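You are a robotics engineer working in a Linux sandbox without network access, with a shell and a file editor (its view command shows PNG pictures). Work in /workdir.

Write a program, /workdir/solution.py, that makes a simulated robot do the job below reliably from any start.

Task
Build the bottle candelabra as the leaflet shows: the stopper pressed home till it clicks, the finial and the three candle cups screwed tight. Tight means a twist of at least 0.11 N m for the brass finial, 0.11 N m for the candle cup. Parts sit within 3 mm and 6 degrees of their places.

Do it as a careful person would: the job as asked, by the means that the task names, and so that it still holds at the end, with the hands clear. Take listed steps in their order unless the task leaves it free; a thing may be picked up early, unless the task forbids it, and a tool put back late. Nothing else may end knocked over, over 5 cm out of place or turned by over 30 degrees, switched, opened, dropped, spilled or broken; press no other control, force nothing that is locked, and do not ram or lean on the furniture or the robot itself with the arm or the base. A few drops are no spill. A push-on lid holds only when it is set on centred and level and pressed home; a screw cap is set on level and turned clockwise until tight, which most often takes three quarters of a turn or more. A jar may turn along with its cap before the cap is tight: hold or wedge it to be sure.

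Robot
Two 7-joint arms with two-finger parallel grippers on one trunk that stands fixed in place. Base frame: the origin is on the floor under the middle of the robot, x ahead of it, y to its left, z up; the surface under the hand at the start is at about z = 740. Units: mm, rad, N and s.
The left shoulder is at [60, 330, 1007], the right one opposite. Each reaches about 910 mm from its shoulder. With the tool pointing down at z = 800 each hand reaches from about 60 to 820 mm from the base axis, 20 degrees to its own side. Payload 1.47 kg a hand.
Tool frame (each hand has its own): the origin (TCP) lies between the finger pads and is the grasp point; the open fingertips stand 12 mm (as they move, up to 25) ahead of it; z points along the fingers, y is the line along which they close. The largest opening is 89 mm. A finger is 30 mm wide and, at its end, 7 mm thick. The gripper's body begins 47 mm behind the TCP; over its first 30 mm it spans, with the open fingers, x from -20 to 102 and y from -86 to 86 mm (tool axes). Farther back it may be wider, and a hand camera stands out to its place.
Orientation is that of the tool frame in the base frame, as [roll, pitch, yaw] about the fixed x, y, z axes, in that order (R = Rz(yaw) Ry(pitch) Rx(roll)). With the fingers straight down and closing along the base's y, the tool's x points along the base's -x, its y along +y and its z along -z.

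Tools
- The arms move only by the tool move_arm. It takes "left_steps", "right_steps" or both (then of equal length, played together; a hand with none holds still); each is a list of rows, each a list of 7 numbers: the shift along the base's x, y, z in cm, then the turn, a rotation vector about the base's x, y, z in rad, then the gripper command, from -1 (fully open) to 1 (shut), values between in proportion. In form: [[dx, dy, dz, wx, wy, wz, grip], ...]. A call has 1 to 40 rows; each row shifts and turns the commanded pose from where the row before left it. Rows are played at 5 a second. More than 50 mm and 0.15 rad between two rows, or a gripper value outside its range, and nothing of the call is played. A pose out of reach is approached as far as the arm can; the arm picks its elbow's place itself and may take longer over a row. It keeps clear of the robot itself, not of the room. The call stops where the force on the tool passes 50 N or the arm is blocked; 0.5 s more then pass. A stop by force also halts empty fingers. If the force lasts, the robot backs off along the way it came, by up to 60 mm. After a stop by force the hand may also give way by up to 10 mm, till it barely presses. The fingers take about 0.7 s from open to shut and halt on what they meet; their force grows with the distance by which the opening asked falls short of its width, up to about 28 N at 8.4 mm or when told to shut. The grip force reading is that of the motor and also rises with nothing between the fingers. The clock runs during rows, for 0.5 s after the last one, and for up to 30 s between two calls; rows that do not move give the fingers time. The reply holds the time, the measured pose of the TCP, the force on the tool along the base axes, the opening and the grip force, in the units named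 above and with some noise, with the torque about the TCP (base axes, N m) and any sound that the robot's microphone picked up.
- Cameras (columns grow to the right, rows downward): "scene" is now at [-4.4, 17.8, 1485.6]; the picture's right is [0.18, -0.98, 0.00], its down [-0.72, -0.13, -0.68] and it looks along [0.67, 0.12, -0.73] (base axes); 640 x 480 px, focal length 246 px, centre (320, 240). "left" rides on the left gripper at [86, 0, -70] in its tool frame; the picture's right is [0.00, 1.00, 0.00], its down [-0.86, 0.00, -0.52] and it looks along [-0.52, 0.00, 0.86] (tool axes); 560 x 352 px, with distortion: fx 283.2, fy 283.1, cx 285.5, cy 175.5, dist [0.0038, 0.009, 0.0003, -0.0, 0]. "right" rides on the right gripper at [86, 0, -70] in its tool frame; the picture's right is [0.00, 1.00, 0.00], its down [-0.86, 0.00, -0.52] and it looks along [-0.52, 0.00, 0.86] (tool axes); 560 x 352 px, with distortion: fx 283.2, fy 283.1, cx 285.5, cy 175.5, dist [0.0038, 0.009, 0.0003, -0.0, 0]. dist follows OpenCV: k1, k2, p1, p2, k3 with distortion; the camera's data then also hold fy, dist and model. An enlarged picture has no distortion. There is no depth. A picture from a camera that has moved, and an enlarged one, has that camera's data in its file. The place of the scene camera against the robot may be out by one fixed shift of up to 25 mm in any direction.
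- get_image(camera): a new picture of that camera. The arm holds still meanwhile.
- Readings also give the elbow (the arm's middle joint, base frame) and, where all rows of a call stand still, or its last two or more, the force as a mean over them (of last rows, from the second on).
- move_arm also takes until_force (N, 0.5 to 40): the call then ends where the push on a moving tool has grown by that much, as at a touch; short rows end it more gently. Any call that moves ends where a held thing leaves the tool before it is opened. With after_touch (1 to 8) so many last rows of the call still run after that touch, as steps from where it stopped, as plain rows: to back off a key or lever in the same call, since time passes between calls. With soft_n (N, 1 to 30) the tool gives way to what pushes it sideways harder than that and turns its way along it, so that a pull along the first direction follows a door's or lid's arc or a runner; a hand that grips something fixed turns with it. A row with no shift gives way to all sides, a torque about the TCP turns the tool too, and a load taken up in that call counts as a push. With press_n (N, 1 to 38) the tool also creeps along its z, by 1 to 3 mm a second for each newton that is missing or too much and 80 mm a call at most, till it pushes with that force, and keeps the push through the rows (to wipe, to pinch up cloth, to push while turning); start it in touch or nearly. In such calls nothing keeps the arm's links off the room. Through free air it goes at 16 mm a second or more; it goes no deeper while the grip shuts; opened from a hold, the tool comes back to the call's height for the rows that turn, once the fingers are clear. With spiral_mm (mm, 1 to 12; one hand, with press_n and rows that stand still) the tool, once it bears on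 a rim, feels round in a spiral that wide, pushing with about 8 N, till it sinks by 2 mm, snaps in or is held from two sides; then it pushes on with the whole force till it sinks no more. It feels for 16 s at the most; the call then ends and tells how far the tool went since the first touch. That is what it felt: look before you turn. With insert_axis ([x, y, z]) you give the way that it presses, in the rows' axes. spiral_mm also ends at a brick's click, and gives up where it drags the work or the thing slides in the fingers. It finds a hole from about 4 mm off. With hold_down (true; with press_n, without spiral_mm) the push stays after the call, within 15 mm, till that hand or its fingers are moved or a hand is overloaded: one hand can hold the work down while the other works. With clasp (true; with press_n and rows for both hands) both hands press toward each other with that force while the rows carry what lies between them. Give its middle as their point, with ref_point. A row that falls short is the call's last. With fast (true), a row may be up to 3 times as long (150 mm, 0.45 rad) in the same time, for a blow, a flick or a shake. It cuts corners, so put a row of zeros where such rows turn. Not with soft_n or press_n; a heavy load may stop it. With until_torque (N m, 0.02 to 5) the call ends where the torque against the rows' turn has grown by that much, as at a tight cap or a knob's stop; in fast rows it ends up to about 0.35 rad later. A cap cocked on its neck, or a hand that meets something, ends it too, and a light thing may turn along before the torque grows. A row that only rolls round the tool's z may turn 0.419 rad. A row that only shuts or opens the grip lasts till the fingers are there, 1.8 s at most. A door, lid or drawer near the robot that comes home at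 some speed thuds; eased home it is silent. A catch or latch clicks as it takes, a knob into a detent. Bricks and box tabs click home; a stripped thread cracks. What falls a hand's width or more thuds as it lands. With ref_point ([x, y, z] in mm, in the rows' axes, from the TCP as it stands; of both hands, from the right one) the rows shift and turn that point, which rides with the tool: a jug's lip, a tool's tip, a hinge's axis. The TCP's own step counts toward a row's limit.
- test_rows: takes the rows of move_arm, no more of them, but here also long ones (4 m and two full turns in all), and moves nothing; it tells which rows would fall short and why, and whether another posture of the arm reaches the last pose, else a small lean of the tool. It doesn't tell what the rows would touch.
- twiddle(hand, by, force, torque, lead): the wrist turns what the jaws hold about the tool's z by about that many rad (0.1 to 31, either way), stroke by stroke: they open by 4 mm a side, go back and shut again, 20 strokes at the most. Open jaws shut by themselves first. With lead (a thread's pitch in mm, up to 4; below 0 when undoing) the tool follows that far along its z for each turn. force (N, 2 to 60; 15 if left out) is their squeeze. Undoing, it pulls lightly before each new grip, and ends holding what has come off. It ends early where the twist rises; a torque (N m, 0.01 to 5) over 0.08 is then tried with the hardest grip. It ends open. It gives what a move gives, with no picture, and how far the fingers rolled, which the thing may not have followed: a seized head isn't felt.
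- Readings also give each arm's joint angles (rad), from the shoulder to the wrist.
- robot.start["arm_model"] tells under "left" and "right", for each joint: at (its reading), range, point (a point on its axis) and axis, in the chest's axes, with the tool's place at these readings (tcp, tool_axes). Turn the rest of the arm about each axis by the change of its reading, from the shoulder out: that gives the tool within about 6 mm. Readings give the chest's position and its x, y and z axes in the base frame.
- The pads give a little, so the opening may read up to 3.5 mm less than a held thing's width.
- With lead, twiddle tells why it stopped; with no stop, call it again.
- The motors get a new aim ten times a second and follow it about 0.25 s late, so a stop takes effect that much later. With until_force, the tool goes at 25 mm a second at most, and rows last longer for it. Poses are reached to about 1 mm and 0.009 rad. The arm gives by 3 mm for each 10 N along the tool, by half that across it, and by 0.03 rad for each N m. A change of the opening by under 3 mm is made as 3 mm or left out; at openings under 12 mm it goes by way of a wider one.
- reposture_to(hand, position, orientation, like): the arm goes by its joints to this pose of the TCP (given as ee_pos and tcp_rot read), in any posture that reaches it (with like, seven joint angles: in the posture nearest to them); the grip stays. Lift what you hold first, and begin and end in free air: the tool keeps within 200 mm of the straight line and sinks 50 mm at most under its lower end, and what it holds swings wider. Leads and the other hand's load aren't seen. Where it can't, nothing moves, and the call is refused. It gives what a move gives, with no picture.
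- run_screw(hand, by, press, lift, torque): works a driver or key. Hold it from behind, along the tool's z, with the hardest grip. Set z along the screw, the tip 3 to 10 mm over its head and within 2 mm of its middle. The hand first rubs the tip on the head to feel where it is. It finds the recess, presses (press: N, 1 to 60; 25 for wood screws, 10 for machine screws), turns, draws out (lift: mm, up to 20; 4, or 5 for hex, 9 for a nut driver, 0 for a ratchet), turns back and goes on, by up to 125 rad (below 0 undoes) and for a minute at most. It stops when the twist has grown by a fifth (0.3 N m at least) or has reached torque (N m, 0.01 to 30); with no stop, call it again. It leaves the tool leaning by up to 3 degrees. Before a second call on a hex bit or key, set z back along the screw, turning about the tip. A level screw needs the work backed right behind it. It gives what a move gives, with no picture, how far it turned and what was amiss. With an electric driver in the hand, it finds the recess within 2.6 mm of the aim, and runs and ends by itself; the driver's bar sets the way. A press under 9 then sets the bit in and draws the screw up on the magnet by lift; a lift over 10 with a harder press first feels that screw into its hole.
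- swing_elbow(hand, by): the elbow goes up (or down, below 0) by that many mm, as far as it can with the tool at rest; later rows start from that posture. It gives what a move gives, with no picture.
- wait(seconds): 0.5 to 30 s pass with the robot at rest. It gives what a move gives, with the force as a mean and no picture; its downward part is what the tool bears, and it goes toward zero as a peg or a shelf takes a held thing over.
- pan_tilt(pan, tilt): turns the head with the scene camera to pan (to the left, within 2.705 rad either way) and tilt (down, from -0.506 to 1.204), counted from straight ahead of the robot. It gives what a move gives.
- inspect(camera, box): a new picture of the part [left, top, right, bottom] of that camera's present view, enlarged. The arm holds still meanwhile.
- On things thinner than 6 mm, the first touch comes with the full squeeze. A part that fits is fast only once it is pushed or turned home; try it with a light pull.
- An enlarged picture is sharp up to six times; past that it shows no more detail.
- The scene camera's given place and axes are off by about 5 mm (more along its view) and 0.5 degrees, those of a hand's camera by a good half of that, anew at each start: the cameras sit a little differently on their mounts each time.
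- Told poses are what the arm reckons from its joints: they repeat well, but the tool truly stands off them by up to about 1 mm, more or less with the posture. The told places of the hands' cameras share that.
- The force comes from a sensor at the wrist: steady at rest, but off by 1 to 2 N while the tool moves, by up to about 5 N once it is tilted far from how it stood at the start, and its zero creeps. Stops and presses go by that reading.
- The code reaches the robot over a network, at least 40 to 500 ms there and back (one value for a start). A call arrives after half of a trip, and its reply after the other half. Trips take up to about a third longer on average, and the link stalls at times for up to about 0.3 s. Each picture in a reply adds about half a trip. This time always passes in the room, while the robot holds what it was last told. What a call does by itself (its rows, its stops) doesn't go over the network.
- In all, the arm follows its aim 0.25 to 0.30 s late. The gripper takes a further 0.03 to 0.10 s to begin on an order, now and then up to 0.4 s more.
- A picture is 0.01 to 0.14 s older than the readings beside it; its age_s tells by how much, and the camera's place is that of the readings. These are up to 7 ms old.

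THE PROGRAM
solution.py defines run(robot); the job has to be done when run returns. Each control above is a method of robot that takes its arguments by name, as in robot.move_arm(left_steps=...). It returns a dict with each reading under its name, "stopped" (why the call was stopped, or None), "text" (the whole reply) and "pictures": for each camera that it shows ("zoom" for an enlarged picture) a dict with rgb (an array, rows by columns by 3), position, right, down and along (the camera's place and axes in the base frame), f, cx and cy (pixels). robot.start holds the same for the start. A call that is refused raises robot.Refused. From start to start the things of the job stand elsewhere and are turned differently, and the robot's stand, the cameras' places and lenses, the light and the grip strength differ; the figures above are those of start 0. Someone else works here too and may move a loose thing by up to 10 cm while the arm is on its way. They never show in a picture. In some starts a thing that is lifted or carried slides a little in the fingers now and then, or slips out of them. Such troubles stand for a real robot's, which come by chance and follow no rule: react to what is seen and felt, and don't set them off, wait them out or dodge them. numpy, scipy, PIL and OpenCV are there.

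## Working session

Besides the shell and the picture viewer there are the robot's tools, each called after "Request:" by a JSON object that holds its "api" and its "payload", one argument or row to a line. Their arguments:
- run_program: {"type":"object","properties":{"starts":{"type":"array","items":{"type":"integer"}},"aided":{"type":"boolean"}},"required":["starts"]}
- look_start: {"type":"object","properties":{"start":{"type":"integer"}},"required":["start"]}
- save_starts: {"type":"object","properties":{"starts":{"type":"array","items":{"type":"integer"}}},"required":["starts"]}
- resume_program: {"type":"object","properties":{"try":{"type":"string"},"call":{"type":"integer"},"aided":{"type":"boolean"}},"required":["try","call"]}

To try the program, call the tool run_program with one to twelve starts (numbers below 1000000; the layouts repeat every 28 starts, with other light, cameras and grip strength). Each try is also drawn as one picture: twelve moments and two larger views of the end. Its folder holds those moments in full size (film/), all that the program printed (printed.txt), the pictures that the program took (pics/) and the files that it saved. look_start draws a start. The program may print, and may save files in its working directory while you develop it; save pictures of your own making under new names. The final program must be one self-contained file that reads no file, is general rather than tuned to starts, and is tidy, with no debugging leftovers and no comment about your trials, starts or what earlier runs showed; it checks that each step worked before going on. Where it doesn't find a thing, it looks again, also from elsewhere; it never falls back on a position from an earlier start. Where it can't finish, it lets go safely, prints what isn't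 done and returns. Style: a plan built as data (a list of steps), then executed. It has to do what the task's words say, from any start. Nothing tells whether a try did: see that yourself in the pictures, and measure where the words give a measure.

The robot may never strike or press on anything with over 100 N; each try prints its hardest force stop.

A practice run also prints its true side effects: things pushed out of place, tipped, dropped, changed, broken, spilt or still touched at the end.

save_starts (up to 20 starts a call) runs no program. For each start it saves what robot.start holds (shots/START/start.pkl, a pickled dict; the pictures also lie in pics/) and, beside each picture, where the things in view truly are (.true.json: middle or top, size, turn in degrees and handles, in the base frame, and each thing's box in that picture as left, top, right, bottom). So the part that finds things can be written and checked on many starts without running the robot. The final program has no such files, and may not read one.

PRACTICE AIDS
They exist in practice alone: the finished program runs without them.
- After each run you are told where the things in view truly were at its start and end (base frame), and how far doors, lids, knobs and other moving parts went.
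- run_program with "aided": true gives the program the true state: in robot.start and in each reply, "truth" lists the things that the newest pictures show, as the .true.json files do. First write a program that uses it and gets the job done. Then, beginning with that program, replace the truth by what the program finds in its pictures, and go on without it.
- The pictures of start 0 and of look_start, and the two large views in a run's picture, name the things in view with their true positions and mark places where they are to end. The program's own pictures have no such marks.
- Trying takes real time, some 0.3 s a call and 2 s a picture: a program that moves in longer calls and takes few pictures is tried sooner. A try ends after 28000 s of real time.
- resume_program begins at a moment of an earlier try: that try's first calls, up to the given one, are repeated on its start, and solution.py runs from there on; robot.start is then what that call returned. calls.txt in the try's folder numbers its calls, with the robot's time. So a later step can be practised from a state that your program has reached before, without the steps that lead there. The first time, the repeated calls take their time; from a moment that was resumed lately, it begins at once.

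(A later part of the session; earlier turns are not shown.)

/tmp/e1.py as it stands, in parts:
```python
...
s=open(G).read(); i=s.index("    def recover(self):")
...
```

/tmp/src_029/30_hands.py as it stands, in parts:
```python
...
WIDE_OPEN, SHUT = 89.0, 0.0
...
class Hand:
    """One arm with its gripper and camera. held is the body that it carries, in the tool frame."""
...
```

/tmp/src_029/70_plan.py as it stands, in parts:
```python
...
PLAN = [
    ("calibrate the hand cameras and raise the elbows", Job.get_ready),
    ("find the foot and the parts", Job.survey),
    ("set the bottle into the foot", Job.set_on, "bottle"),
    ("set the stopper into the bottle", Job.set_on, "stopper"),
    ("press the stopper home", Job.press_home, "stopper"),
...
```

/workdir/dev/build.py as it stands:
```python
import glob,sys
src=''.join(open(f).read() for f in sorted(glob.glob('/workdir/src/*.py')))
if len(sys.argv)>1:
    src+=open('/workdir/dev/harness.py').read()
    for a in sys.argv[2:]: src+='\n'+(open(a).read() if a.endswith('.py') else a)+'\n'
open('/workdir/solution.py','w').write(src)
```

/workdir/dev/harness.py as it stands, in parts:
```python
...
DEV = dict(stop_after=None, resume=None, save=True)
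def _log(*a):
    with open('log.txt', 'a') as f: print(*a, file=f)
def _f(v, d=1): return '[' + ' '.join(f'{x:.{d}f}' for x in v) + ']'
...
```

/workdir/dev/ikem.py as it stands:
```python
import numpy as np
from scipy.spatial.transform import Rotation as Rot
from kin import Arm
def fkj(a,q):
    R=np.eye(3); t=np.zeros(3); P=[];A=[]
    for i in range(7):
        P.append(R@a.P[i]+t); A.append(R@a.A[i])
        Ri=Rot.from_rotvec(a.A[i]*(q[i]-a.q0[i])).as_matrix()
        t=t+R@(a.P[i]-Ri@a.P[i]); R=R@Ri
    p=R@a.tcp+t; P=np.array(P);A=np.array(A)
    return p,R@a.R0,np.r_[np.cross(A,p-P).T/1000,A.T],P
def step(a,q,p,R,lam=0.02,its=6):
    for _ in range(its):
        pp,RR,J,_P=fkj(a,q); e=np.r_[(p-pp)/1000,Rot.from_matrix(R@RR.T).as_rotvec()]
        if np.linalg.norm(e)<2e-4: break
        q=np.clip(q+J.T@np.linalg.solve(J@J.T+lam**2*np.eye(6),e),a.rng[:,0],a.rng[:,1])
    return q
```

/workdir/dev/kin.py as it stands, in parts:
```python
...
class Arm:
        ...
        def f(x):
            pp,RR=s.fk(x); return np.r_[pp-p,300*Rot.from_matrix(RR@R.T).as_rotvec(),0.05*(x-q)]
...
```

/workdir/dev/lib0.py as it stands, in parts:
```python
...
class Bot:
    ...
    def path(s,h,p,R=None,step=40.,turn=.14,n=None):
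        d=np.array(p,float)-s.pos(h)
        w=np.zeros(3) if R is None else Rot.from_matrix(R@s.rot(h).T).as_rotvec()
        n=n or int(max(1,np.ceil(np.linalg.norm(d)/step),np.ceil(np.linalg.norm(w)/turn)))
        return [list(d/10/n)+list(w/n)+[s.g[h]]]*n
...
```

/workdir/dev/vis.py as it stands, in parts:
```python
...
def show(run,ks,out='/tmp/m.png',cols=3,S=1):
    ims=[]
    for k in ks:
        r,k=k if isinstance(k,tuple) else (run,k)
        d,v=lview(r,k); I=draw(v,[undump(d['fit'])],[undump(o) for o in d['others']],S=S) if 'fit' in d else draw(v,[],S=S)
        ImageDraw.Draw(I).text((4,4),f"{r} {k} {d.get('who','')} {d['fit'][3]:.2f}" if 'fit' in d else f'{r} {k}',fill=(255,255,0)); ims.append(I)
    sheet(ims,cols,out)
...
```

```bash
cd /workdir && for d in runs/02[3-9]_*; do echo "$d last=$(grep '^==' $d/log.txt 2>/dev/null| tail -1 | cut -c1-30) :: $(awk '/^==/{s=$2} /MISHAP/{print s": "$0}' $d/log.txt 2>/dev/null | sed 's/ *MISHAP//' | cut -c1-50 | head -4 | tr '\n' ';')"; done
```

```text
runs/023_start0 last=== 7 screw the finial tight (c :: 7: the fingers missed the finial;7: the left hand did not get there: out of reach;7: the left hand did not get there: out of reach;7: the left hand did not get there: out of reach;
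runs/023_start2 last=== 7 screw the finial tight (c :: 7: the fingers missed the finial;7: the left hand did not get there: out of reach;7: the left hand did not get there: out of reach;7: the left hand did not get there: out of reach;
runs/023_start3 last=== 7 screw the finial tight (c :: 7: the fingers missed the finial;7: the left hand did not get there: out of reach;7: the left hand did not get there: out of reach;7: the left hand did not get there: out of reach;
runs/023_start4 last=== 7 screw the finial tight (c :: 7: the fingers missed the finial;7: the left hand did not get there: out of reach;7: the left hand did not get there: out of reach;7: the left hand did not get there: out of reach;
runs/024_start1 last=== 9 set pan 1 on its stud (ca :: 2: the bottle is not where it was seen;9: something is in the way to the pan;9: something is in the way to the pan;9: the pan does not go onto its place;
runs/024_start10 last=== 9 set pan 1 on its stud (ca :: 9: the pan is not where it was seen;9: the pan does not go onto its place;9: the pan does not go onto its place;
runs/024_start7 last=== 3 set the stopper into the  :: 3: the stopper does not go onto its place;3: no stopper is to be had;3: no stopper is to be had;
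runs/024_start9 last=== 9 set pan 1 on its stud (ca :: 9: something is in the way to the pan;9: something is in the way to the pan;9: something is in the way to the pan;
runs/025_start1 last=== 5 set the bracket on the st :: 5: the fingers missed the bracket;5: the fingers missed the bracket;5: the fingers missed the bracket;5: the fingers missed the bracket;
runs/025_start10 last=== 5 set the bracket on the st :: 5: the fingers missed the bracket;5: the fingers missed the bracket;5: the fingers missed the bracket;5: the fingers missed the bracket;
runs/025_start7 last=== 5 set the bracket on the st :: 5: the fingers missed the bracket;5: the fingers missed the bracket;5: the fingers missed the bracket;5: the fingers missed the bracket;
runs/025_start9 last=== 5 set the bracket on the st :: 5: the fingers missed the bracket;5: the fingers missed the bracket;5: the fingers missed the bracket;5: the fingers missed the bracket;
runs/026_start1 last=== 13 screw cup 1 tight (call  :: 13: the fingers missed the cup;13: the right hand did not get there: stopped in r;13: the right hand did not get there: stopped in r;13: the fingers missed the cup;
runs/026_start10 last=== 13 screw cup 1 tight (call  :: 13: the fingers missed the cup;13: the right hand did not get there: stopped in r;13: the fingers missed the cup;13: the fingers missed the cup;
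runs/026_start7 last=== 11 set pan 3 on its stud (c :: 11: the pan is not where it was seen;11: the right hand did not get there: stopped in r;11: the pan is not where it was seen;
runs/026_start9 last=== 13 screw cup 1 tight (call  :: 13: the fingers missed the cup;13: the fingers missed the cup;13: the fingers missed the cup;
runs/027_start1 last=== 13 screw cup 1 tight (call  :: 
runs/028_start1 last=== 22 check the candelabra and :: 9: the pan is not where it was seen;
runs/028_start10 last=== 22 check the candelabra and :: 13: the fingers missed the cup;13: the right hand did not get there: stopped in r;13: the right hand did not get there: stopped in r;19: the candle does not sit on its place;
runs/028_start7 last=== 22 check the candelabra and :: 13: the fingers missed the cup;13: the right hand did not get there: stopped in r;13: the right hand did not get there: stopped in r;13: the right hand did not get there: stopped in r;
runs/028_start9 last=== 22 check the candelabra and :: 13: the fingers missed the cup;13: the right hand did not get there: stopped in r;16: the cup is not where it was seen;
runs/029_start2 last=== 22 check the candelabra and :: 
runs/029_start5 last=== 22 check the candelabra and :: 
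runs/029_start6 last=== 22 check the candelabra and :: 
runs/029_start8 last=== 20 stand candle 2 in its cu :: 19: the candle does not sit on its place;20: the candle does not sit on its place;20: the candle does not go onto its place;20: the candle does not go onto its place;
```

```bash
cd /workdir && for s in 2 5 6 8; do echo == $s; grep -E "L[0-9]+ line_up" runs/029_start$s/log.txt | awk 'NR%2==1' | head -14 | sed -E 's/.*line_up ([A-Z]+) m=([0-9.]+).* d=(\[[^]]*\]) lean=([0-9.]+).*/\1 \3 \4/' | tr '\n' ';'; echo; grep -E "L[0-9]+ pick_up" runs/029_start$s/log.txt | awk 'NR%2==1' | head -14 | sed -E 's/.*pick_up ([A-Z]+) m=([0-9.]+).* d=(\[[^]]*\]) lean=([0-9.]+).*/\1 \3/' | tr '\n' ';'; echo; done
```

```text
== 2
BOTTLE [-0.4 0.2 0.6] 0.5;STOPPER [-0.8 -0.2 0.0] 0.3;BRACKET [-0.3 -0.1 0.3] 0.6;FINIAL [-0.3 0.2 -0.2] 0.2;PAN [0.3 -0.2 0.2] 0.5;PAN [-0.0 0.0 0.0] 0.5;PAN [0.1 -0.2 -0.4] 0.8;CUP [-0.2 -0.0 -0.3] 0.5;CUP [-0.0 0.5 -0.5] 0.3;CUP [0.3 0.9 0.2] 0.7;CANDLE [-0.2 0.1 -0.3] 0.7;CANDLE [0.2 -0.7 -0.8] 0.7;CANDLE [0.1 -0.5 -0.7] 0.3;
BOTTLE [-0.6 1.3 0.5];STOPPER [-0.4 2.0 0.5];BRACKET [0.3 1.5 -0.1];FINIAL [-0.3 1.2 0.3];PAN [-0.5 0.5 0.2];PAN [-0.2 0.7 -1.6];PAN [0.3 -0.4 0.1];CUP [0.4 0.4 0.1];CUP [-0.0 0.1 0.0];CUP [-0.1 -0.0 -0.0];CANDLE [1.2 0.4 0.7];CANDLE [0.9 0.2 0.6];CANDLE [1.0 0.0 0.2];
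== 5
BOTTLE [0.3 -0.4 -0.0] 0.4;STOPPER [0.1 0.5 0.0] 0.4;BRACKET [0.0 0.2 0.1] 0.1;FINIAL [-0.3 0.3 -0.6] 0.1;PAN [-0.0 -0.0 -0.0] 0.4;PAN [0.3 0.0 0.0] 0.3;PAN [0.1 0.1 0.1] 0.9;CUP [-0.1 -0.2 -0.1] 0.1;CUP [-0.0 0.0 -0.1] 0.1;CUP [-0.1 -0.0 -0.3] 0.1;CANDLE [-0.3 0.2 -0.3] 0.4;CANDLE [-0.7 0.4 -0.4] 0.2;CANDLE [-0.4 0.1 -0.3] 0.1;
BOTTLE [-0.2 -1.3 -0.1];STOPPER [0.7 -0.9 0.0];BRACKET [-0.3 0.4 -1.2];FINIAL [0.8 -0.8 -0.1];PAN [0.2 -1.2 0.2];PAN [0.3 -1.1 0.3];PAN [0.0 -0.2 0.3];CUP [1.1 -1.0 -0.0];CUP [1.3 -2.1 0.1];CUP [1.1 -2.4 0.3];CANDLE [1.4 -1.1 0.7];CANDLE [1.6 -1.2 0.5];CANDLE [2.0 -3.0 0.3];
== 6
BOTTLE [0.2 -0.4 -0.0] 0.6;STOPPER [-0.3 0.2 -0.1] 0.1;BRACKET [-0.5 -0.0 -0.1] 0.1;FINIAL [-1.1 -0.2 -0.3] 0.1;PAN [0.2 -0.4 0.1] 0.6;PAN [0.2 -0.0 -0.2] 0.4;PAN [0.2 -0.1 -0.1] 0.6;CUP [0.1 0.0 -0.2] 0.6;CUP [-0.5 0.2 -0.1] 0.3;CUP [0.0 -0.1 -0.3] 0.2;CANDLE [0.2 0.6 -0.2] 0.4;CANDLE [-0.0 -0.4 -0.5] 0.3;CANDLE [-0.3 -0.9 -0.8] 0.5;
BOTTLE [-3.2 -1.5 0.1];STOPPER [-2.0 -0.3 -0.4];BRACKET [-0.8 -0.2 -0.9];FINIAL [-3.1 -0.5 -0.6];PAN [-1.3 -0.7 -0.7];PAN [-1.4 0.5 0.1];PAN [0.4 0.9 1.5];CUP [-1.7 0.1 1.0];CUP [-2.0 0.3 1.3];CUP [-1.9 0.3 1.1];CANDLE [-1.9 0.3 2.8];CANDLE [-1.6 0.9 2.6];CANDLE [-1.9 1.0 1.8];
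== 8
BOTTLE [0.1 -0.2 0.1] 0.4;STOPPER [0.5 0.6 0.2] 0.4;BRACKET [-0.3 -0.1 0.2] 0.5;FINIAL [-0.3 0.3 -0.3] 0.3;PAN [0.5 -0.9 -0.0] 0.6;PAN [0.2 -0.1 -0.4] 0.5;PAN [0.1 -0.2 -0.5] 0.8;CUP [-0.8 0.3 0.0] 0.7;CUP [0.5 -0.2 -0.0] 0.1;CUP [0.2 -0.3 -0.7] 0.2;CANDLE [0.7 -0.7 -0.4] 0.4;CANDLE [0.3 -0.2 -0.5] 0.2;CANDLE [0.1 0.1 -0.3] 0.4;CANDLE [-0.1 0.1 -0.9] 0.4;
BOTTLE [0.9 2.9 -0.2];STOPPER [0.3 1.6 -0.2];BRACKET [-0.2 0.3 -0.6];FINIAL [0.9 1.5 -0.3];PAN [1.4 -0.9 0.2];PAN [2.0 -0.4 -1.5];PAN [0.4 -0.3 0.3];CUP [2.1 0.1 0.2];CUP [2.1 -0.5 0.2];CUP [2.0 -1.3 0.2];CANDLE [3.5 -0.8 0.7];CANDLE [3.1 0.3 0.9];CANDLE [2.8 0.2 0.5];CANDLE [0.2 0.2 -0.6];
```

```bash
cd /workdir && ls runs | tr '\n' ' '; echo; grep -l -i -E "slip|left the|leaves" runs/*/log.txt runs/*/printed.txt runs/*/calls.txt 2>/dev/null | head -20
```

```text
002_start1 004_start1 005_start1 006_start1 007_start1 008_start1 009_start1 010_start1 011_start1 012_start1 013_start1 014_start1 015_start1 016_start1 017_start0 017_start2 017_start3 017_start4 017_start5 017_start6 018_start2 018_start3 018_start4 018_start5 019_start2 019_start3 019_start4 019_start5 020_start2 020_start3 020_start4 020_start5 021_start10 021_start11 021_start12 021_start5 021_start6 021_start7 021_start8 021_start9 022_start0 022_start10 022_start11 022_start12 022_start2 022_start3 022_start4 022_start5 022_start6 022_start7 022_start8 022_start9 023_start0 023_start2 023_start3 023_start4 024_start1 024_start10 024_start7 024_start9 025_start1 025_start10 025_start7 025_start9 026_start1 026_start10 026_start7 026_start9 027_start1 028_start1 028_start10 028_start7 028_start9 029_start2 029_start5 029_start6 029_start8 
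runs/021_start6/log.txt
runs/020_start5/printed.txt
```

```bash
cd /workdir && grep -i -n -B8 -A3 -E "slip|left the|leaves" runs/021_start6/log.txt | cut -c1-260 | head -40; echo ......; grep -i -n -B6 -A2 -E "slip|left the|leaves" runs/020_start5/printed.txt | cut -c1-260 | head -30; ls runs/029_start2; head -5 runs/029_start2/calls.txt | cut -c1-200
```

```text
96-[164.7] to r p=[ 641.3 -217.9  989.7] e=[-0.3  0.2 -0.3] w=49.7 
97-[166.3] to r p=[ 641.7 -217.6  901.2] e=[ 0.1  0.5 -0.1] w=49.7 
98-[167.7] to r p=[ 641.6 -217.8  851.6] e=[-0.   0.3  0.3] w=49.7 
99-[168.9] to r p=[ 641.6 -218.6  822. ] e=[-0.  -0.5  0.7] w=49.7 
100-[170.2] to r p=[ 641.5 -218.5  791.6] e=[-0.1 -0.4  0.3] w=49.7 
101-[171.6] grip r p=[ 641.2 -218.5  791.5] e=[-0.4 -0.4  0.2] w=26.0  | candle cup [647.0, -215.0, 765.0] d=[  5.8   3.5 -26.5] yaw=0.0 tilt=0
102-[172.8] by r p=[ 640.9 -218.3  805.9] e=[-0.7 -0.2 -0.4] w=26.0  | candle cup [647.0, -215.0, 780.0] d=[  6.1   3.3 -25.9] yaw=0.0 tilt=0
103-[173.9] by r p=[ 641.5 -218.4  841.2] e=[-0.1 -0.3 -0.1] w=26.0  | candle cup [647.0, -215.0, 815.0] d=[  5.5   3.4 -26.2] yaw=0.0 tilt=0
104:[175.5] to r p=[ 641.3 -218.6  983.1] e=[0. 0. 0.] w=0.0 stopped in row 4 (right hand): the held thing left the tool; the commanded pose is now the measured one heard: thud
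105-stopped in row 4 ( | candle cup [653.0, -193.0, 762.0] d=[  11.7   25.6 -221.1] yaw=10.0 tilt=90
106-[177.2] after r p=[ 641.3 -218.6  983.2] e=[0.  0.  0.1] w=0.0  | candle cup [654.0, -193.0, 762.0] d=[  12.7   25.6 -221.2] yaw=10.0 tilt=90
107-[178.6] grip r p=[ 641.3 -218.6  983.2] e=[0.  0.  0.1] w=50.1 
......
19-[60.1] to l p=[710.  211.5 956. ] e=[0.  1.5 1. ] az=-59.8 t=0.0 F=[0.1 0.2 0.4] T=[0.0, 0.02, 0.01] w=60.0 gf=0.1  
20-   look bottle_pre0 ([710.0, 210.0, 824.0], 0.0, 0)
21-[62.0] to l p=[709.3 210.1 918.5] e=[-0.7  0.1  1.5] az=-59.9 t=0.0 F=[0.2 0.  0. ] T=[0.01, 0.02, 0.01] w=60.0 gf=0.0  
22-[63.4] to l p=[709.5 209.9 906.3] e=[-0.5 -0.1  1.3] az=-59.9 t=0.0 F=[0.  0.1 0.1] T=[0.0, 0.0, 0.0] w=60.0 gf=0.0  
23-[64.6] grip l p=[709.5 210.1 906.4] e=[-0.5  0.1  1.4] az=-59.9 t=-0.0 F=[0.2 0.  0.1] T=[0.0, 0.04, 0.01] w=26.8 gf=27.5  
24-      H small banded bottle [710.0, 210.0, 824.0] d [  0.5  -0.1 -82.4] yaw 0.0 tilt 0 [749.0, 899.0]
25:[66.2] by l p=[709.4 210.4 931.7] e=[0. 0. 0.] az=-59.9 t=0.0 F=[ 0.3 -0.3  0. ] T=[0.06, 0.05, 0.01] w=0.0 gf=22.7 stopped in row 3 (left hand): the held thing left the tool; the commanded pose i 
26-      H small banded bottle [712.0, 210.0, 824.0] d [   2.6   -0.4 -107.7] yaw 0.0 tilt 0 [749.0, 899.0]
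27-[67.0] by l p=[709.3 210.7 956.6] e=[-0.1  0.3 -0.1] az=-59.8 t=0.0 F=[-0.1  0.  -0.1] T=[0.01, -0.01, 0.01] w=0.0 gf=23.1  
L
calls.txt
film
film.png
log.txt
pics
printed.txt
solution.py
1 0.8 s move_arm
2 0.9 s inspect
3 4.8 s reposture_to
4 5.6 s move_arm
5 5.7 s inspect
```

```bash
cd /workdir && cat > dev/hook_drop.py <<'EOF'
_DROP = dict(left=0, rng=None)
_play0 = Hand.play
def _play(s, items, **guard):
    names = [f.name for f in _tb.extract_stack()]
    if _DROP['left'] and s.held and 'line_up' in names and 'travel' in names:
        _DROP['left'] -= 1
        k = 1 + int(_DROP['rng'].random() ** 1.3 * (len(items) - 1))
        _log(f'   DROP after row {k} of {len(items)} at {_f(items[k - 1].p)}')
        return _play0(s, items[:k] + [min(s.width + 8, 89), SHUT, SHUT], **guard)
    return _play0(s, items, **guard)
Hand.play = _play
def _hook(job, k):
    if _DROP['rng'] is None:
        _DROP['rng'] = np.random.default_rng(int(abs(job.hands['left'].robot.start['pictures']['scene']['position'][0]) * 1000) + DEV.get('salt', 0))
    _DROP['left'] = DEV['drops'].get(k, 0)
DEV['hook'] = _hook
_carry1 = carry_out
def carry_out(job, words, *rest):
    if [s[0] for s in PLAN].index(words) in DEV.get('skip', ()): return True
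    return _carry1(job, words, *rest)
EOF
T=.25 python3 dev/mock2.py 1 2 | cut -c1-170 | uniq; python3 dev/build.py dev dev/hook_drop.py "TRIES=4" "DEV['drops']={2:1,3:1,5:1,6:1}" "DEV['stop_after']=6" && cp -r src /tmp/src_030
```

```text
1 The candelabra is built. time 1135 calls 390 {'elbow': -477.63, 'repost': 24.0, 'q1': 1.43, 'low': 1019.13, 'swing': 14.0}
2 The candelabra is built. time 1226 calls 413 {'elbow': -439.27, 'repost': 36.0, 'q1': 1.47, 'low': 1019.21, 'swing': 11.0}
```

Request:
{"api": "run_program", "payload": {
  "starts": [3,4,11,12],
  "aided": true
}}

```text
start 3: the program ran to its end; ended at 550 s after 230 calls; force stops 0; side effects: none; picture: runs/030_start3/film.png
truly, at the start (base frame, mm): small banded bottle middle [710.0, 210.0, 824.0], turned 0.0 degrees; three-armed bracket middle [663.0, 315.0, 775.0], turned -90.0 degrees; drip pan middle [575.0, -65.0, 754.0], turned 0.0 degrees; short red candle middle [725.0, -80.0, 784.0], turned 0.0 degrees; drip pan middle [575.0, -143.0, 754.0], turned 0.0 degrees; short red candle middle [725.0, -145.0, 784.0], turned 0.0 degrees; drip pan middle [575.0, -221.0, 754.0], turned 0.0 degrees; short red candle middle [725.0, -210.0, 784.0], turned 0.0 degrees; brass stopper middle [575.0, 205.0, 779.0], turned 0.0 degrees; brass finial middle [570.0, 135.0, 765.0], turned 0.0 degrees; candle cup middle [647.0, -75.0, 765.0], turned 0.0 degrees; candle cup middle [647.0, -145.0, 765.0], turned 0.0 degrees; candle cup middle [647.0, -215.0, 765.0], turned 0.0 degrees; work board middle [650.0, 70.0, 756.0], turned -90.0 degrees; iron foot middle [685.0, 70.0, 766.0], turned -90.0 degrees
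truly, at the end (base frame, mm): small banded bottle middle [686.0, 70.0, 834.0], turned -52.0 degrees; three-armed bracket middle [703.0, 70.0, 939.0], turned -90.0 degrees; drip pan middle [575.0, -65.0, 754.0], turned 0.0 degrees; short red candle middle [725.0, -80.0, 784.0], turned 0.0 degrees; drip pan middle [575.0, -143.0, 754.0], turned 0.0 degrees; short red candle middle [725.0, -145.0, 784.0], turned 0.0 degrees; drip pan middle [575.0, -221.0, 754.0], turned 0.0 degrees; short red candle middle [725.0, -210.0, 784.0], turned 0.0 degrees; brass stopper middle [686.0, 70.0, 915.0], turned 71.0 degrees; brass finial middle [571.0, 134.0, 765.0], turned 5.0 degrees; candle cup middle [647.0, -75.0, 765.0], turned 0.0 degrees; candle cup middle [647.0, -145.0, 765.0], turned 0.0 degrees; candle cup middle [647.0, -215.0, 765.0], turned 0.0 degrees; tea towel middle [677.0, -489.0, 761.0], its own corners [[565.0, -495.0, 741.0], [656.0, -537.0, 741.0], [805.0, -512.0, 741.0], [662.0, -516.0, 799.0]], 20% lying open; iron foot middle [685.0, 70.0, 766.0], turned -90.0 degrees; work board middle [650.0, 70.0, 756.0], turned -90.0 degrees
Trying to set the bottle into the foot: the part slipped out of the fingers.
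Trying to set the stopper into the bottle: the part slipped out of the fingers.
Trying to set the bracket on the stopper: the part slipped out of the fingers.
Trying to start the finial on its thread: the part slipped out of the fingers.

start 4: the program ran to its end; ended at 566 s after 244 calls; force stops 0; side effects: none; picture: runs/030_start4/film.png
truly, at the start (base frame, mm): small banded bottle middle [710.0, 210.0, 824.0], turned 0.0 degrees; three-armed bracket middle [663.0, 315.0, 775.0], turned -90.0 degrees; drip pan middle [575.0, -65.0, 754.0], turned 0.0 degrees; short red candle middle [725.0, -80.0, 784.0], turned 0.0 degrees; drip pan middle [575.0, -143.0, 754.0], turned 0.0 degrees; short red candle middle [725.0, -145.0, 784.0], turned 0.0 degrees; drip pan middle [575.0, -221.0, 754.0], turned 0.0 degrees; short red candle middle [725.0, -210.0, 784.0], turned 0.0 degrees; brass stopper middle [575.0, 205.0, 779.0], turned 0.0 degrees; brass finial middle [570.0, 135.0, 765.0], turned 0.0 degrees; candle cup middle [647.0, -75.0, 765.0], turned 0.0 degrees; candle cup middle [647.0, -145.0, 765.0], turned 0.0 degrees; candle cup middle [647.0, -215.0, 765.0], turned 0.0 degrees; work board middle [650.0, 70.0, 756.0], turned -90.0 degrees; iron foot middle [685.0, 70.0, 766.0], turned -90.0 degrees
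truly, at the end (base frame, mm): small banded bottle middle [686.0, 70.0, 834.0], turned -46.0 degrees; three-armed bracket middle [704.0, 70.0, 939.0], turned -90.0 degrees; drip pan middle [575.0, -65.0, 754.0], turned 0.0 degrees; short red candle middle [725.0, -80.0, 784.0], turned 0.0 degrees; drip pan middle [575.0, -143.0, 754.0], turned 0.0 degrees; short red candle middle [725.0, -145.0, 784.0], turned 0.0 degrees; drip pan middle [575.0, -221.0, 754.0], turned 0.0 degrees; short red candle middle [725.0, -210.0, 784.0], turned 0.0 degrees; brass stopper middle [686.0, 70.0, 915.0], turned 147.0 degrees; brass finial middle [739.0, 161.0, 759.0], turned -51.0 degrees; candle cup middle [647.0, -75.0, 765.0], turned 0.0 degrees; candle cup middle [647.0, -145.0, 765.0], turned 0.0 degrees; candle cup middle [647.0, -215.0, 765.0], turned 0.0 degrees; tea towel middle [677.0, -489.0, 761.0], its own corners [[565.0, -495.0, 741.0], [656.0, -537.0, 741.0], [805.0, -512.0, 741.0], [662.0, -516.0, 799.0]], 20% lying open; iron foot middle [685.0, 70.0, 766.0], turned -90.0 degrees; work board middle [650.0, 70.0, 756.0], turned -90.0 degrees
Trying to set the bottle into the foot: the part slipped out of the fingers.
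Trying to set the stopper into the bottle: the part slipped out of the fingers.
Trying to set the bracket on the stopper: the part slipped out of the fingers.
Trying to start the finial on its thread: the part slipped out of the fingers.

start 11: the program ran to its end; ended at 780 s after 258 calls; force stops 0; side effects: none; picture: runs/030_start11/film.png
truly, at the start (base frame, mm): small banded bottle middle [710.0, 210.0, 824.0], turned 0.0 degrees; three-armed bracket middle [663.0, 315.0, 775.0], turned -90.0 degrees; drip pan middle [575.0, -65.0, 754.0], turned 0.0 degrees; short red candle middle [725.0, -80.0, 784.0], turned 0.0 degrees; drip pan middle [575.0, -143.0, 754.0], turned 0.0 degrees; short red candle middle [725.0, -145.0, 784.0], turned 0.0 degrees; drip pan middle [575.0, -221.0, 754.0], turned 0.0 degrees; short red candle middle [725.0, -210.0, 784.0], turned 0.0 degrees; brass stopper middle [575.0, 205.0, 779.0], turned 0.0 degrees; brass finial middle [570.0, 135.0, 765.0], turned 0.0 degrees; candle cup middle [647.0, -75.0, 765.0], turned 0.0 degrees; candle cup middle [647.0, -145.0, 765.0], turned 0.0 degrees; candle cup middle [647.0, -215.0, 765.0], turned 0.0 degrees; work board middle [650.0, 70.0, 756.0], turned -90.0 degrees; iron foot middle [685.0, 70.0, 766.0], turned -90.0 degrees
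truly, at the end (base frame, mm): small banded bottle middle [686.0, 70.0, 834.0], turned -157.0 degrees; three-armed bracket middle [662.0, 316.0, 775.0], turned -88.0 degrees; drip pan middle [575.0, -65.0, 754.0], turned 0.0 degrees; short red candle middle [725.0, -80.0, 784.0], turned 0.0 degrees; drip pan middle [575.0, -143.0, 754.0], turned 0.0 degrees; short red candle middle [725.0, -145.0, 784.0], turned 0.0 degrees; drip pan middle [575.0, -221.0, 754.0], turned 0.0 degrees; short red candle middle [725.0, -210.0, 784.0], turned 0.0 degrees; brass stopper middle [638.0, 158.0, 764.0], turned 93.0 degrees; brass finial middle [570.0, 135.0, 765.0], turned 0.0 degrees; candle cup middle [647.0, -75.0, 765.0], turned 0.0 degrees; candle cup middle [647.0, -145.0, 765.0], turned 0.0 degrees; candle cup middle [647.0, -215.0, 765.0], turned 0.0 degrees; tea towel middle [677.0, -489.0, 761.0], its own corners [[565.0, -495.0, 741.0], [656.0, -537.0, 741.0], [805.0, -512.0, 741.0], [662.0, -516.0, 799.0]], 20% lying open; folded yellow t-shirt middle [668.0, 608.0, 771.0], turned -89.0 degrees; folded yellow t-shirt middle [679.0, 601.0, 750.0], turned -91.0 degrees
Trying to set the bottle into the foot: the part slipped out of the fingers.
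Trying to set the stopper into the bottle: the part slipped out of the fingers.
Trying to set the stopper into the bottle: no stopper is to be seen.
Trying to set the stopper into the bottle: no stopper is to be seen.
Trying to set the stopper into the bottle: no stopper is to be seen.
Not done: set the stopper into the bottle; press the stopper home; set the bracket on the stopper; start the finial on its thread; screw the finial tight; square the bracket for the pans; set pan 1 on its stud; set pan 2 on its stud; set pan 3 on its stud; start cup 1 on its thread; screw cup 1 tight; start cup 2 on its thread; screw cup 2 tight; start cup 3 on its thread; screw cup 3 tight; square the bracket for the candles; stand candle 1 in its cup; stand candle 2 in its cup; stand candle 3 in its cup; check the candelabra and go clear.

start 12: the program ran to its end; ended at 476 s after 180 calls; force stops 0; side effects: none; picture: runs/030_start12/film.png
truly, at the start (base frame, mm): small banded bottle middle [710.0, 210.0, 824.0], turned 0.0 degrees; three-armed bracket middle [663.0, 315.0, 775.0], turned -90.0 degrees; drip pan middle [575.0, -65.0, 754.0], turned 0.0 degrees; short red candle middle [725.0, -80.0, 784.0], turned 0.0 degrees; drip pan middle [575.0, -143.0, 754.0], turned 0.0 degrees; short red candle middle [725.0, -145.0, 784.0], turned 0.0 degrees; drip pan middle [575.0, -221.0, 754.0], turned 0.0 degrees; short red candle middle [725.0, -210.0, 784.0], turned 0.0 degrees; brass stopper middle [575.0, 205.0, 779.0], turned 0.0 degrees; brass finial middle [570.0, 135.0, 765.0], turned 0.0 degrees; candle cup middle [647.0, -75.0, 765.0], turned 0.0 degrees; candle cup middle [647.0, -145.0, 765.0], turned 0.0 degrees; candle cup middle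 [647.0, -215.0, 765.0], turned 0.0 degrees; work board middle [650.0, 70.0, 756.0], turned -90.0 degrees; iron foot middle [685.0, 70.0, 766.0], turned -90.0 degrees; tea towel middle [677.0, -489.0, 761.0], its own corners [[565.0, -495.0, 741.0], [656.0, -537.0, 741.0], [805.0, -512.0, 741.0], [662.0, -516.0, 799.0]], 20% lying open
truly, at the end (base frame, mm): small banded bottle middle [686.0, 69.0, 834.0], turned -15.0 degrees; three-armed bracket middle [703.0, 69.0, 939.0], turned -90.0 degrees; drip pan middle [575.0, -65.0, 754.0], turned 0.0 degrees; short red candle middle [725.0, -80.0, 784.0], turned 0.0 degrees; drip pan middle [575.0, -143.0, 754.0], turned 0.0 degrees; short red candle middle [725.0, -145.0, 784.0], turned 0.0 degrees; drip pan middle [575.0, -221.0, 754.0], turned 0.0 degrees; short red candle middle [725.0, -210.0, 784.0], turned 0.0 degrees; brass stopper middle [686.0, 69.0, 915.0], turned -63.0 degrees; brass finial middle [556.0, 165.0, 758.0], turned -143.0 degrees; candle cup middle [647.0, -75.0, 765.0], turned 0.0 degrees; candle cup middle [647.0, -145.0, 765.0], turned 0.0 degrees; candle cup middle [647.0, -215.0, 765.0], turned 0.0 degrees; tea towel middle [677.0, -489.0, 761.0], its own corners [[565.0, -495.0, 741.0], [656.0, -537.0, 741.0], [805.0, -512.0, 741.0], [662.0, -516.0, 799.0]], 20% lying open; iron foot middle [685.0, 70.0, 766.0], turned -90.0 degrees; work board middle [650.0, 70.0, 756.0], turned -90.0 degrees
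Trying to set the stopper into the bottle: the part slipped out of the fingers.
Trying to set the bracket on the stopper: the part slipped out of the fingers.
Trying to start the finial on its thread: the part slipped out of the fingers.
```

```bash
cd /workdir; for s in 3 4 11 12; do echo "#### $s"; sed 's/ || E=.*//' runs/030_start$s/log.txt | awk '/^== 2/,0' | grep -E "^==|DROP|MISHAP|SURVEY|L[0-9]+ (look_over|fetch)|put_down|REFUSED|^      (BOTTLE|STOPPER|BRACKET|FINIAL).*lean=[0-9]{2}" | sed -E 's/ tool=\[[^]]*\]//; s/ (e|F|T)=\[[^]]*\]//g' | cut -c1-150 | head -42; done
```

```text
#### 3
== 2 set the bottle into the foot (call 18, t 21)
   DROP after row 5 of 8 at [683.7 135.4 951.5]
   MISHAP the part slipped out of the fingers
   L3 look_over BOTTLE m=0.29 FAIL p=[682.0 69.7 760.3] d=[-4.1 -0.3 1.3] lean=0.3 yaw=-0.0 | true [667 176] z[749 899] yaw -14.0 tilt 0
   L4 look_over BOTTLE m=0.28 FAIL p=[683.3 72.4 760.1] d=[-2.8 2.4 1.1] lean=0.3 yaw=0.0 | true [667 176] z[749 899] yaw -14.0 tilt 0
   L5 look_over BOTTLE m=0.71 p=[668.3 175.2 750.8] d=[1.7 1.1 2.6] lean=1.5 yaw=0.0 | true [667 176] z[749 899] yaw -14.0 tilt 0
   SURVEY (S8) cpu 52
== 3 set the stopper into the bottle (call 68, t 166)
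   DROP after row 8 of 10 at [668.7 98.6 970.4]
   MISHAP the part slipped out of the fingers
   L13 look_over STOPPER m=0.44 FAIL p=[683.5 70.2 881.9] d=[-1.4 -0.4 -5.1] lean=0.1 yaw=0.0 | true [652 200] z[741 789] yaw 139.0 tilt 71
   L14 look_over STOPPER m=0.38 FAIL p=[683.6 72.1 886.4] d=[-1.3 1.5 -0.6] lean=0.0 yaw=-0.0 | true [652 200] z[741 789] yaw 139.0 tilt 71
   L15 look_over STOPPER m=0.30 FAIL p=[655.4 202.5 738.3] d=[10.3 2.6 -12.8] lean=10.4 yaw=0.0 | true [652 200] z[741 789] yaw 139.0 tilt 71
   L16 look_over STOPPER m=0.92 p=[669.3 181.3 755.7] d=[-0.4 2.3 0.0] lean=70.6 yaw=134.3 | true [652 200] z[741 789] yaw 139.0 tilt 71
   SURVEY (S12) cpu 63
      STOPPER m=0.92 p=[669.3 181.3 755.3] lean=71 yaw=134 | true [652 200] z[741 789] yaw 139.0 tilt 71
   L19 fetch STOPPER m=0.79 p=[668.7 180.9 805.5] d=[-0.2 -0.2 -0.2] lean=70.7 yaw=134.0 | true [651 200] z[791 839] yaw 141.0 tilt 71
== 4 press the stopper home (call 130, t 333)
== 5 set the bracket on the stopper (call 147, t 350)
   DROP after row 9 of 12 at [648.1 158.3 955.2]
   MISHAP the part slipped out of the fingers
   L28 look_over BRACKET m=0.30 FAIL p=[683.3 70.8 920.7] d=[-1.6 0.2 -0.1] lean=0.0 yaw=55.4 | true [645 168] z[748 786] yaw -105.0 tilt 0
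   L29 look_over BRACKET m=0.30 FAIL p=[683.0 71.1 921.7] d=[-1.9 0.5 0.9] lean=0.0 yaw=60.8 | true [645 168] z[748 786] yaw -105.0 tilt 0
   L30 look_over BRACKET m=0.94 p=[644.5 167.2 747.6] d=[1.6 -0.7 -5.2] lean=0.1 yaw=105.4 | true [645 168] z[748 786] yaw -105.0 tilt 0
   SURVEY (S16) cpu 43
   L33 fetch BRACKET m=0.88 p=[643.7 168.8 798.5] d=[-0.2 0.3 0.0] lean=0.3 yaw=105.7 | true [644 167] z[797 836] yaw -104.0 tilt 0
== 6 start the finial on its thread (call 211, t 508)
   DROP after row 2 of 20 at [570.0 134.8 822.2]
   MISHAP the part slipped out of the fingers
   L41 look_over BRACKET m=0.90 p=[685.8 69.6 920.6] d=[1.0 -0.9 -0.2] lean=0.1 yaw=-0.1 | true [685 70] z[920 958] yaw -90.0 tilt 0
   L42 look_over FINIAL m=0.64 p=[679.2 69.2 951.8] d=[-5.7 -1.4 15.0] lean=0.0 yaw=0.0 | true [571 134] z[749 781] yaw 5.0 tilt 0
#### 4
== 2 set the bottle into the foot (call 21, t 55)
   DROP after row 2 of 8 at [709.6 210.6 950.0]
   MISHAP the part slipped out of the fingers
   L4 look_over BOTTLE m=0.23 FAIL p=[681.5 69.8 759.0] d=[-4.5 -1.1 0.0] lean=0.2 yaw=-0.0 | true [708 205] z[749 899] yaw -4.0 tilt 0
   L5 look_over BOTTLE m=0.24 FAIL p=[682.7 72.9 758.0] d=[-3.3 2.0 -1.0] lean=0.5 yaw=-0.0 | true [708 205] z[749 899] yaw -4.0 tilt 0
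   SURVEY (S8) cpu 47
== 3 set the stopper into the bottle (call 69, t 164)
   DROP after row 9 of 10 at [667.6 99.2 969.5]
   MISHAP the part slipped out of the fingers
   L13 look_over STOPPER m=0.43 FAIL p=[681.1 70.1 885.8] d=[-3.2 -1.0 -1.2] lean=0.2 yaw=0.0 | true [638 233] z[743 785] yaw -137.0 tilt 92
   L14 look_over STOPPER m=0.36 FAIL p=[683.4 72.1 885.0] d=[-0.9 1.0 -2.0] lean=0.2 yaw=-0.0 | true [638 233] z[743 785] yaw -137.0 tilt 92
   L15 look_over PAN m=0.97 p=[575.1 -222.4 748.6] d=[-0.2 -2.5 0.4] lean=0.1 yaw=-0.0 | true [575 -221] z[749 760] yaw 0.0 tilt 0
   L16 look_over STOPPER m=0.87 p=[657.4 213.4 764.1] d=[-1.9 -0.8 0.5] lean=92.1 yaw=-45.4 | true [638 233] z[743 785] yaw -137.0 tilt 92
   SURVEY (S12) cpu 64
      STOPPER m=0.87 p=[657.4 213.4 764.7] lean=92 yaw=-45 | true [638 233] z[743 785] yaw -137.0 tilt 92
   L19 fetch STOPPER m=0.91 p=[656.8 213.4 813.8] d=[-0.1 0.2 -0.5] lean=92.1 yaw=-45.7 | true [638 233] z[792 835] yaw -137.0 tilt 92
   L22 fetch STOPPER m=0.87 p=[584.4 26.3 805.7] d=[-0.9 -0.3 -0.2] lean=71.5 yaw=148.3 | true [561 40] z[787 844] yaw -111.0 tilt 71
== 4 press the stopper home (call 158, t 388)
== 5 set the bracket on the stopper (call 174, t 404)
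   DROP after row 1 of 13 at [627.8 345.5 798.9]
   MISHAP the part slipped out of the fingers
   L31 look_over BRACKET m=0.22 FAIL p=[684.0 70.1 920.6] d=[-0.3 -1.1 -0.2] lean=0.0 yaw=60.1 | true [645 315] z[756 794] yaw -90.0 tilt 0
   L32 look_over BRACKET m=0.22 FAIL p=[684.4 72.0 920.9] d=[0.0 0.8 0.1] lean=0.0 yaw=54.6 | true [645 315] z[756 794] yaw -90.0 tilt 0
   SURVEY (S16) cpu 44
== 6 start the finial on its thread (call 223, t 512)
   DROP after row 24 of 25 at [667.6 98.9 983.8]
   MISHAP the part slipped out of the fingers
   L40 look_over BRACKET m=0.90 p=[686.8 69.1 919.9] d=[1.4 -1.2 -0.9] lean=0.1 yaw=-0.3 | true [686 70] z[920 958] yaw -90.0 tilt 0
   L41 look_over FINIAL m=0.41 FAIL p=[679.1 69.1 950.3] d=[-5.2 -2.1 13.5] lean=0.1 yaw=0.0 | true [739 161] z[745 774] yaw -51.0 tilt 90
   L42 look_over FINIAL m=0.64 p=[681.8 75.3 951.4] d=[-2.5 4.1 14.6] lean=0.0 yaw=-0.0 | true [739 161] z[745 774] yaw -51.0 tilt 90
#### 11
== 2 set the bottle into the foot (call 18, t 22)
   DROP after row 5 of 8 at [684.8 135.7 951.7]
   MISHAP the part slipped out of the fingers
   L3 look_over BOTTLE m=0.24 FAIL p=[683.7 70.3 754.8] d=[-3.9 -0.2 -4.2] lean=0.4 yaw=0.0 | true [687 250] z[741 814] yaw 0.0 tilt 89
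   L4 look_over BOTTLE m=0.21 FAIL p=[684.7 72.1 758.3] d=[-3.0 1.6 -0.7] lean=0.4 yaw=-0.0 | true [687 250] z[741 814] yaw 0.0 tilt 89
   L5 look_over BOTTLE m=0.91 p=[687.6 175.2 775.2] d=[-1.9 -0.1 0.3] lean=88.8 yaw=90.2 | true [687 250] z[741 814] yaw 0.0 tilt 89
   SURVEY (S8) cpu 82
      BOTTLE m=0.91 p=[687.6 175.2 777.4] lean=89 yaw=90 | true [687 250] z[741 814] yaw 0.0 tilt 89
   L8 fetch BOTTLE m=0.75 p=[685.5 175.2 826.5] d=[-0.5 0.2 0.8] lean=89.1 yaw=96.7 | true [686 250] z[792 864] yaw 0.0 tilt 90
== 3 set the stopper into the bottle (call 86, t 213)
   DROP after row 4 of 10 at [594.1 184.0 867.2]
   MISHAP the part slipped out of the fingers
   L16 look_over STOPPER m=0.41 FAIL p=[686.0 70.7 886.9] d=[0.2 -0.1 -0.1] lean=0.0 yaw=0.0 | true [638 158] z[733 796] yaw 93.0 tilt 118
   L17 look_over STOPPER m=0.44 FAIL p=[685.9 70.4 886.8] d=[0.2 -0.4 -0.2] lean=0.0 yaw=0.0 | true [638 158] z[733 796] yaw 93.0 tilt 118
   L18 look_over STOPPER m=0.27 FAIL p=[637.9 163.1 797.2] d=[1.5 -5.6 46.0] lean=168.4 yaw=-0.6 | true [638 158] z[733 796] yaw 93.0 tilt 118
   L19 look_over STOPPER m=0.30 FAIL p=[633.3 149.6 740.8] d=[-3.4 -16.7 -10.7] lean=20.5 yaw=-2.7 | true [638 158] z[733 796] yaw 93.0 tilt 118
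   L20 look_over STOPPER m=0.30 FAIL p=[635.8 163.6 799.0] d=[10.5 -0.5 47.9] lean=169.8 yaw=-0.2 | true [638 158] z[733 796] yaw 93.0 tilt 118
   L21 look_over STOPPER m=0.62 p=[657.9 145.9 752.3] d=[-1.5 -0.9 -0.0] lean=62.2 yaw=149.2 | true [638 158] z[733 796] yaw 93.0 tilt 118
   SURVEY (S20) cpu 164
   MISHAP no stopper is to be seen
   L22 look_over STOPPER m=0.40 FAIL p=[686.5 70.2 888.7] d=[0.8 -0.6 1.7] lean=0.0 yaw=-0.0 | true [638 158] z[733 796] yaw 93.0 tilt 118
   L23 look_over STOPPER m=0.41 FAIL p=[687.0 70.7 887.9] d=[1.2 -0.1 0.9] lean=0.0 yaw=-0.0 | true [638 158] z[733 796] yaw 93.0 tilt 118
   L24 look_over STOPPER m=0.25 FAIL p=[638.3 161.1 795.5] d=[-3.2 -5.4 44.6] lean=173.7 yaw=-0.1 | true [638 158] z[733 796] yaw 93.0 tilt 118
   L25 look_over STOPPER m=0.29 FAIL p=[654.0 128.0 740.0] d=[23.7 -46.8 -16.8] lean=59.5 yaw=117.8 | true [638 158] z[733 796] yaw 93.0 tilt 118
   L26 look_over STOPPER m=0.32 FAIL p=[1003.8 306.9 761.1] d=[-0.2 -2.0 2.2] lean=72.6 yaw=164.9 | true [638 158] z[733 796] yaw 93.0 tilt 118
   L27 look_over STOPPER m=0.27 FAIL p=[636.5 159.0 747.2] d=[10.8 -5.2 -3.8] lean=5.4 yaw=-0.1 | true [638 158] z[733 796] yaw 93.0 tilt 118
   L28 look_over STOPPER m=0.58 p=[657.9 145.7 752.1] d=[-6.0 -6.3 2.0] lean=62.2 yaw=157.0 | true [638 158] z[733 796] yaw 93.0 tilt 118
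   SURVEY (S32) cpu 173
   MISHAP no stopper is to be seen
   L29 look_over STOPPER m=0.45 FAIL p=[683.3 73.1 883.6] d=[-2.4 2.3 -3.4] lean=0.1 yaw=-0.0 | true [638 158] z[733 796] yaw 93.0 tilt 118
   L30 look_over STOPPER m=0.41 FAIL p=[686.2 71.0 887.0] d=[0.5 0.2 -0.0] lean=0.1 yaw=0.0 | true [638 158] z[733 796] yaw 93.0 tilt 118
   L31 look_over STOPPER m=0.29 FAIL p=[634.9 159.2 748.2] d=[-0.9 -11.0 -2.9] lean=4.3 yaw=-0.0 | true [638 158] z[733 796] yaw 93.0 tilt 118
   L32 look_over STOPPER m=0.48 FAIL p=[947.1 311.9 751.9] d=[-54.4 0.2 -8.9] lean=78.2 yaw=-15.1 | true [638 158] z[733 796] yaw 93.0 tilt 118
   L33 look_over STOPPER m=0.25 FAIL p=[633.8 161.3 743.1] d=[-7.2 -4.5 -3.8] lean=4.8 yaw=0.2 | true [638 158] z[733 796] yaw 93.0 tilt 118
   L34 look_over STOPPER m=0.24 FAIL p=[626.3 164.6 746.2] d=[0.6 1.0 -4.9] lean=2.8 yaw=0.0 | true [638 158] z[733 796] yaw 93.0 tilt 118
   L35 look_over STOPPER m=0.62 p=[657.9 145.8 752.2] d=[-1.9 -0.5 0.6] lean=62.2 yaw=149.2 | true [638 158] z[733 796] yaw 93.0 tilt 118
   SURVEY (S44) cpu 154
   MISHAP no stopper is to be seen
#### 12
== 2 set the bottle into the foot (call 21, t 65)
   DROP after row 7 of 9 at [669.0 97.3 952.9]
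== 3 set the stopper into the bottle (call 45, t 116)
   DROP after row 3 of 10 at [574.6 205.8 842.9]
   MISHAP the part slipped out of the fingers
   L9 look_over STOPPER m=0.41 FAIL p=[680.4 70.4 885.4] d=[-3.6 -0.6 -1.6] lean=0.1 yaw=-0.0 | true [575 204] z[751 807] yaw -9.0 tilt 0
   L10 look_over STOPPER m=0.40 FAIL p=[683.3 71.3 882.4] d=[-0.7 0.4 -4.6] lean=0.1 yaw=-0.0 | true [575 204] z[751 807] yaw -9.0 tilt 0
   L11 look_over PAN m=0.90 p=[575.4 -221.4 749.1] d=[-1.3 1.2 0.6] lean=0.6 yaw=0.1 | true [575 -221] z[749 760] yaw 0.0 tilt 0
   SURVEY (S8) cpu 43
== 4 press the stopper home (call 97, t 255)
== 5 set the bracket on the stopper (call 110, t 276)
   DROP after row 8 of 12 at [644.0 191.1 932.4]
   MISHAP the part slipped out of the fingers
   L20 look_over BRACKET m=0.23 FAIL p=[684.0 70.0 920.3] d=[0.0 -1.0 -0.5] lean=0.0 yaw=50.4 | true [645 315] z[756 794] yaw -89.0 tilt 0
   L21 look_over BRACKET m=0.24 FAIL p=[683.2 70.9 921.5] d=[-0.8 -0.0 0.7] lean=0.0 yaw=59.7 | true [645 315] z[756 794] yaw -89.0 tilt 0
   L22 look_over PAN m=0.90 p=[575.3 -221.5 749.0] d=[-1.0 0.6 0.5] lean=0.7 yaw=0.1 | true [575 -221] z[749 760] yaw 0.0 tilt 0
   SURVEY (S12) cpu 40
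== 6 start the finial on its thread (call 159, t 415)
   DROP after row 18 of 24 at [643.6 107.5 993.0]
   MISHAP the part slipped out of the fingers
   L30 look_over BRACKET m=0.80 p=[686.1 69.9 919.8] d=[1.1 -0.3 -1.0] lean=0.1 yaw=-0.2 | true [685 69] z[920 958] yaw -90.0 tilt 0
   L31 look_over FINIAL m=0.41 FAIL p=[678.7 68.7 950.2] d=[-5.3 -2.3 13.4] lean=0.1 yaw=0.0 | true [556 165] z[741 776] yaw -143.0 tilt 118
   L32 look_over FINIAL m=0.63 p=[680.8 74.8 951.9] d=[-3.1 3.9 15.1] lean=0.0 yaw=-0.0 | true [556 165] z[741 776] yaw -143.0 tilt 118
```

```bash
cd /workdir && python3 -c "
import sys; sys.path.insert(0,'dev')
from vis import *
show('030_start11',[21,35,('030_start3',42),('030_start12',32),('030_start4',42),('030_start3',5)],cols=3,S=.8)
"; ls runs/030_start12/film
```

```text
00_0s.png
01_18s.png
02_72s.png
03_90s.png
04_112s.png
05_139s.png
06_172s.png
07_240s.png
08_284s.png
09_340s.png
10_424s.png
11_476s.png
```

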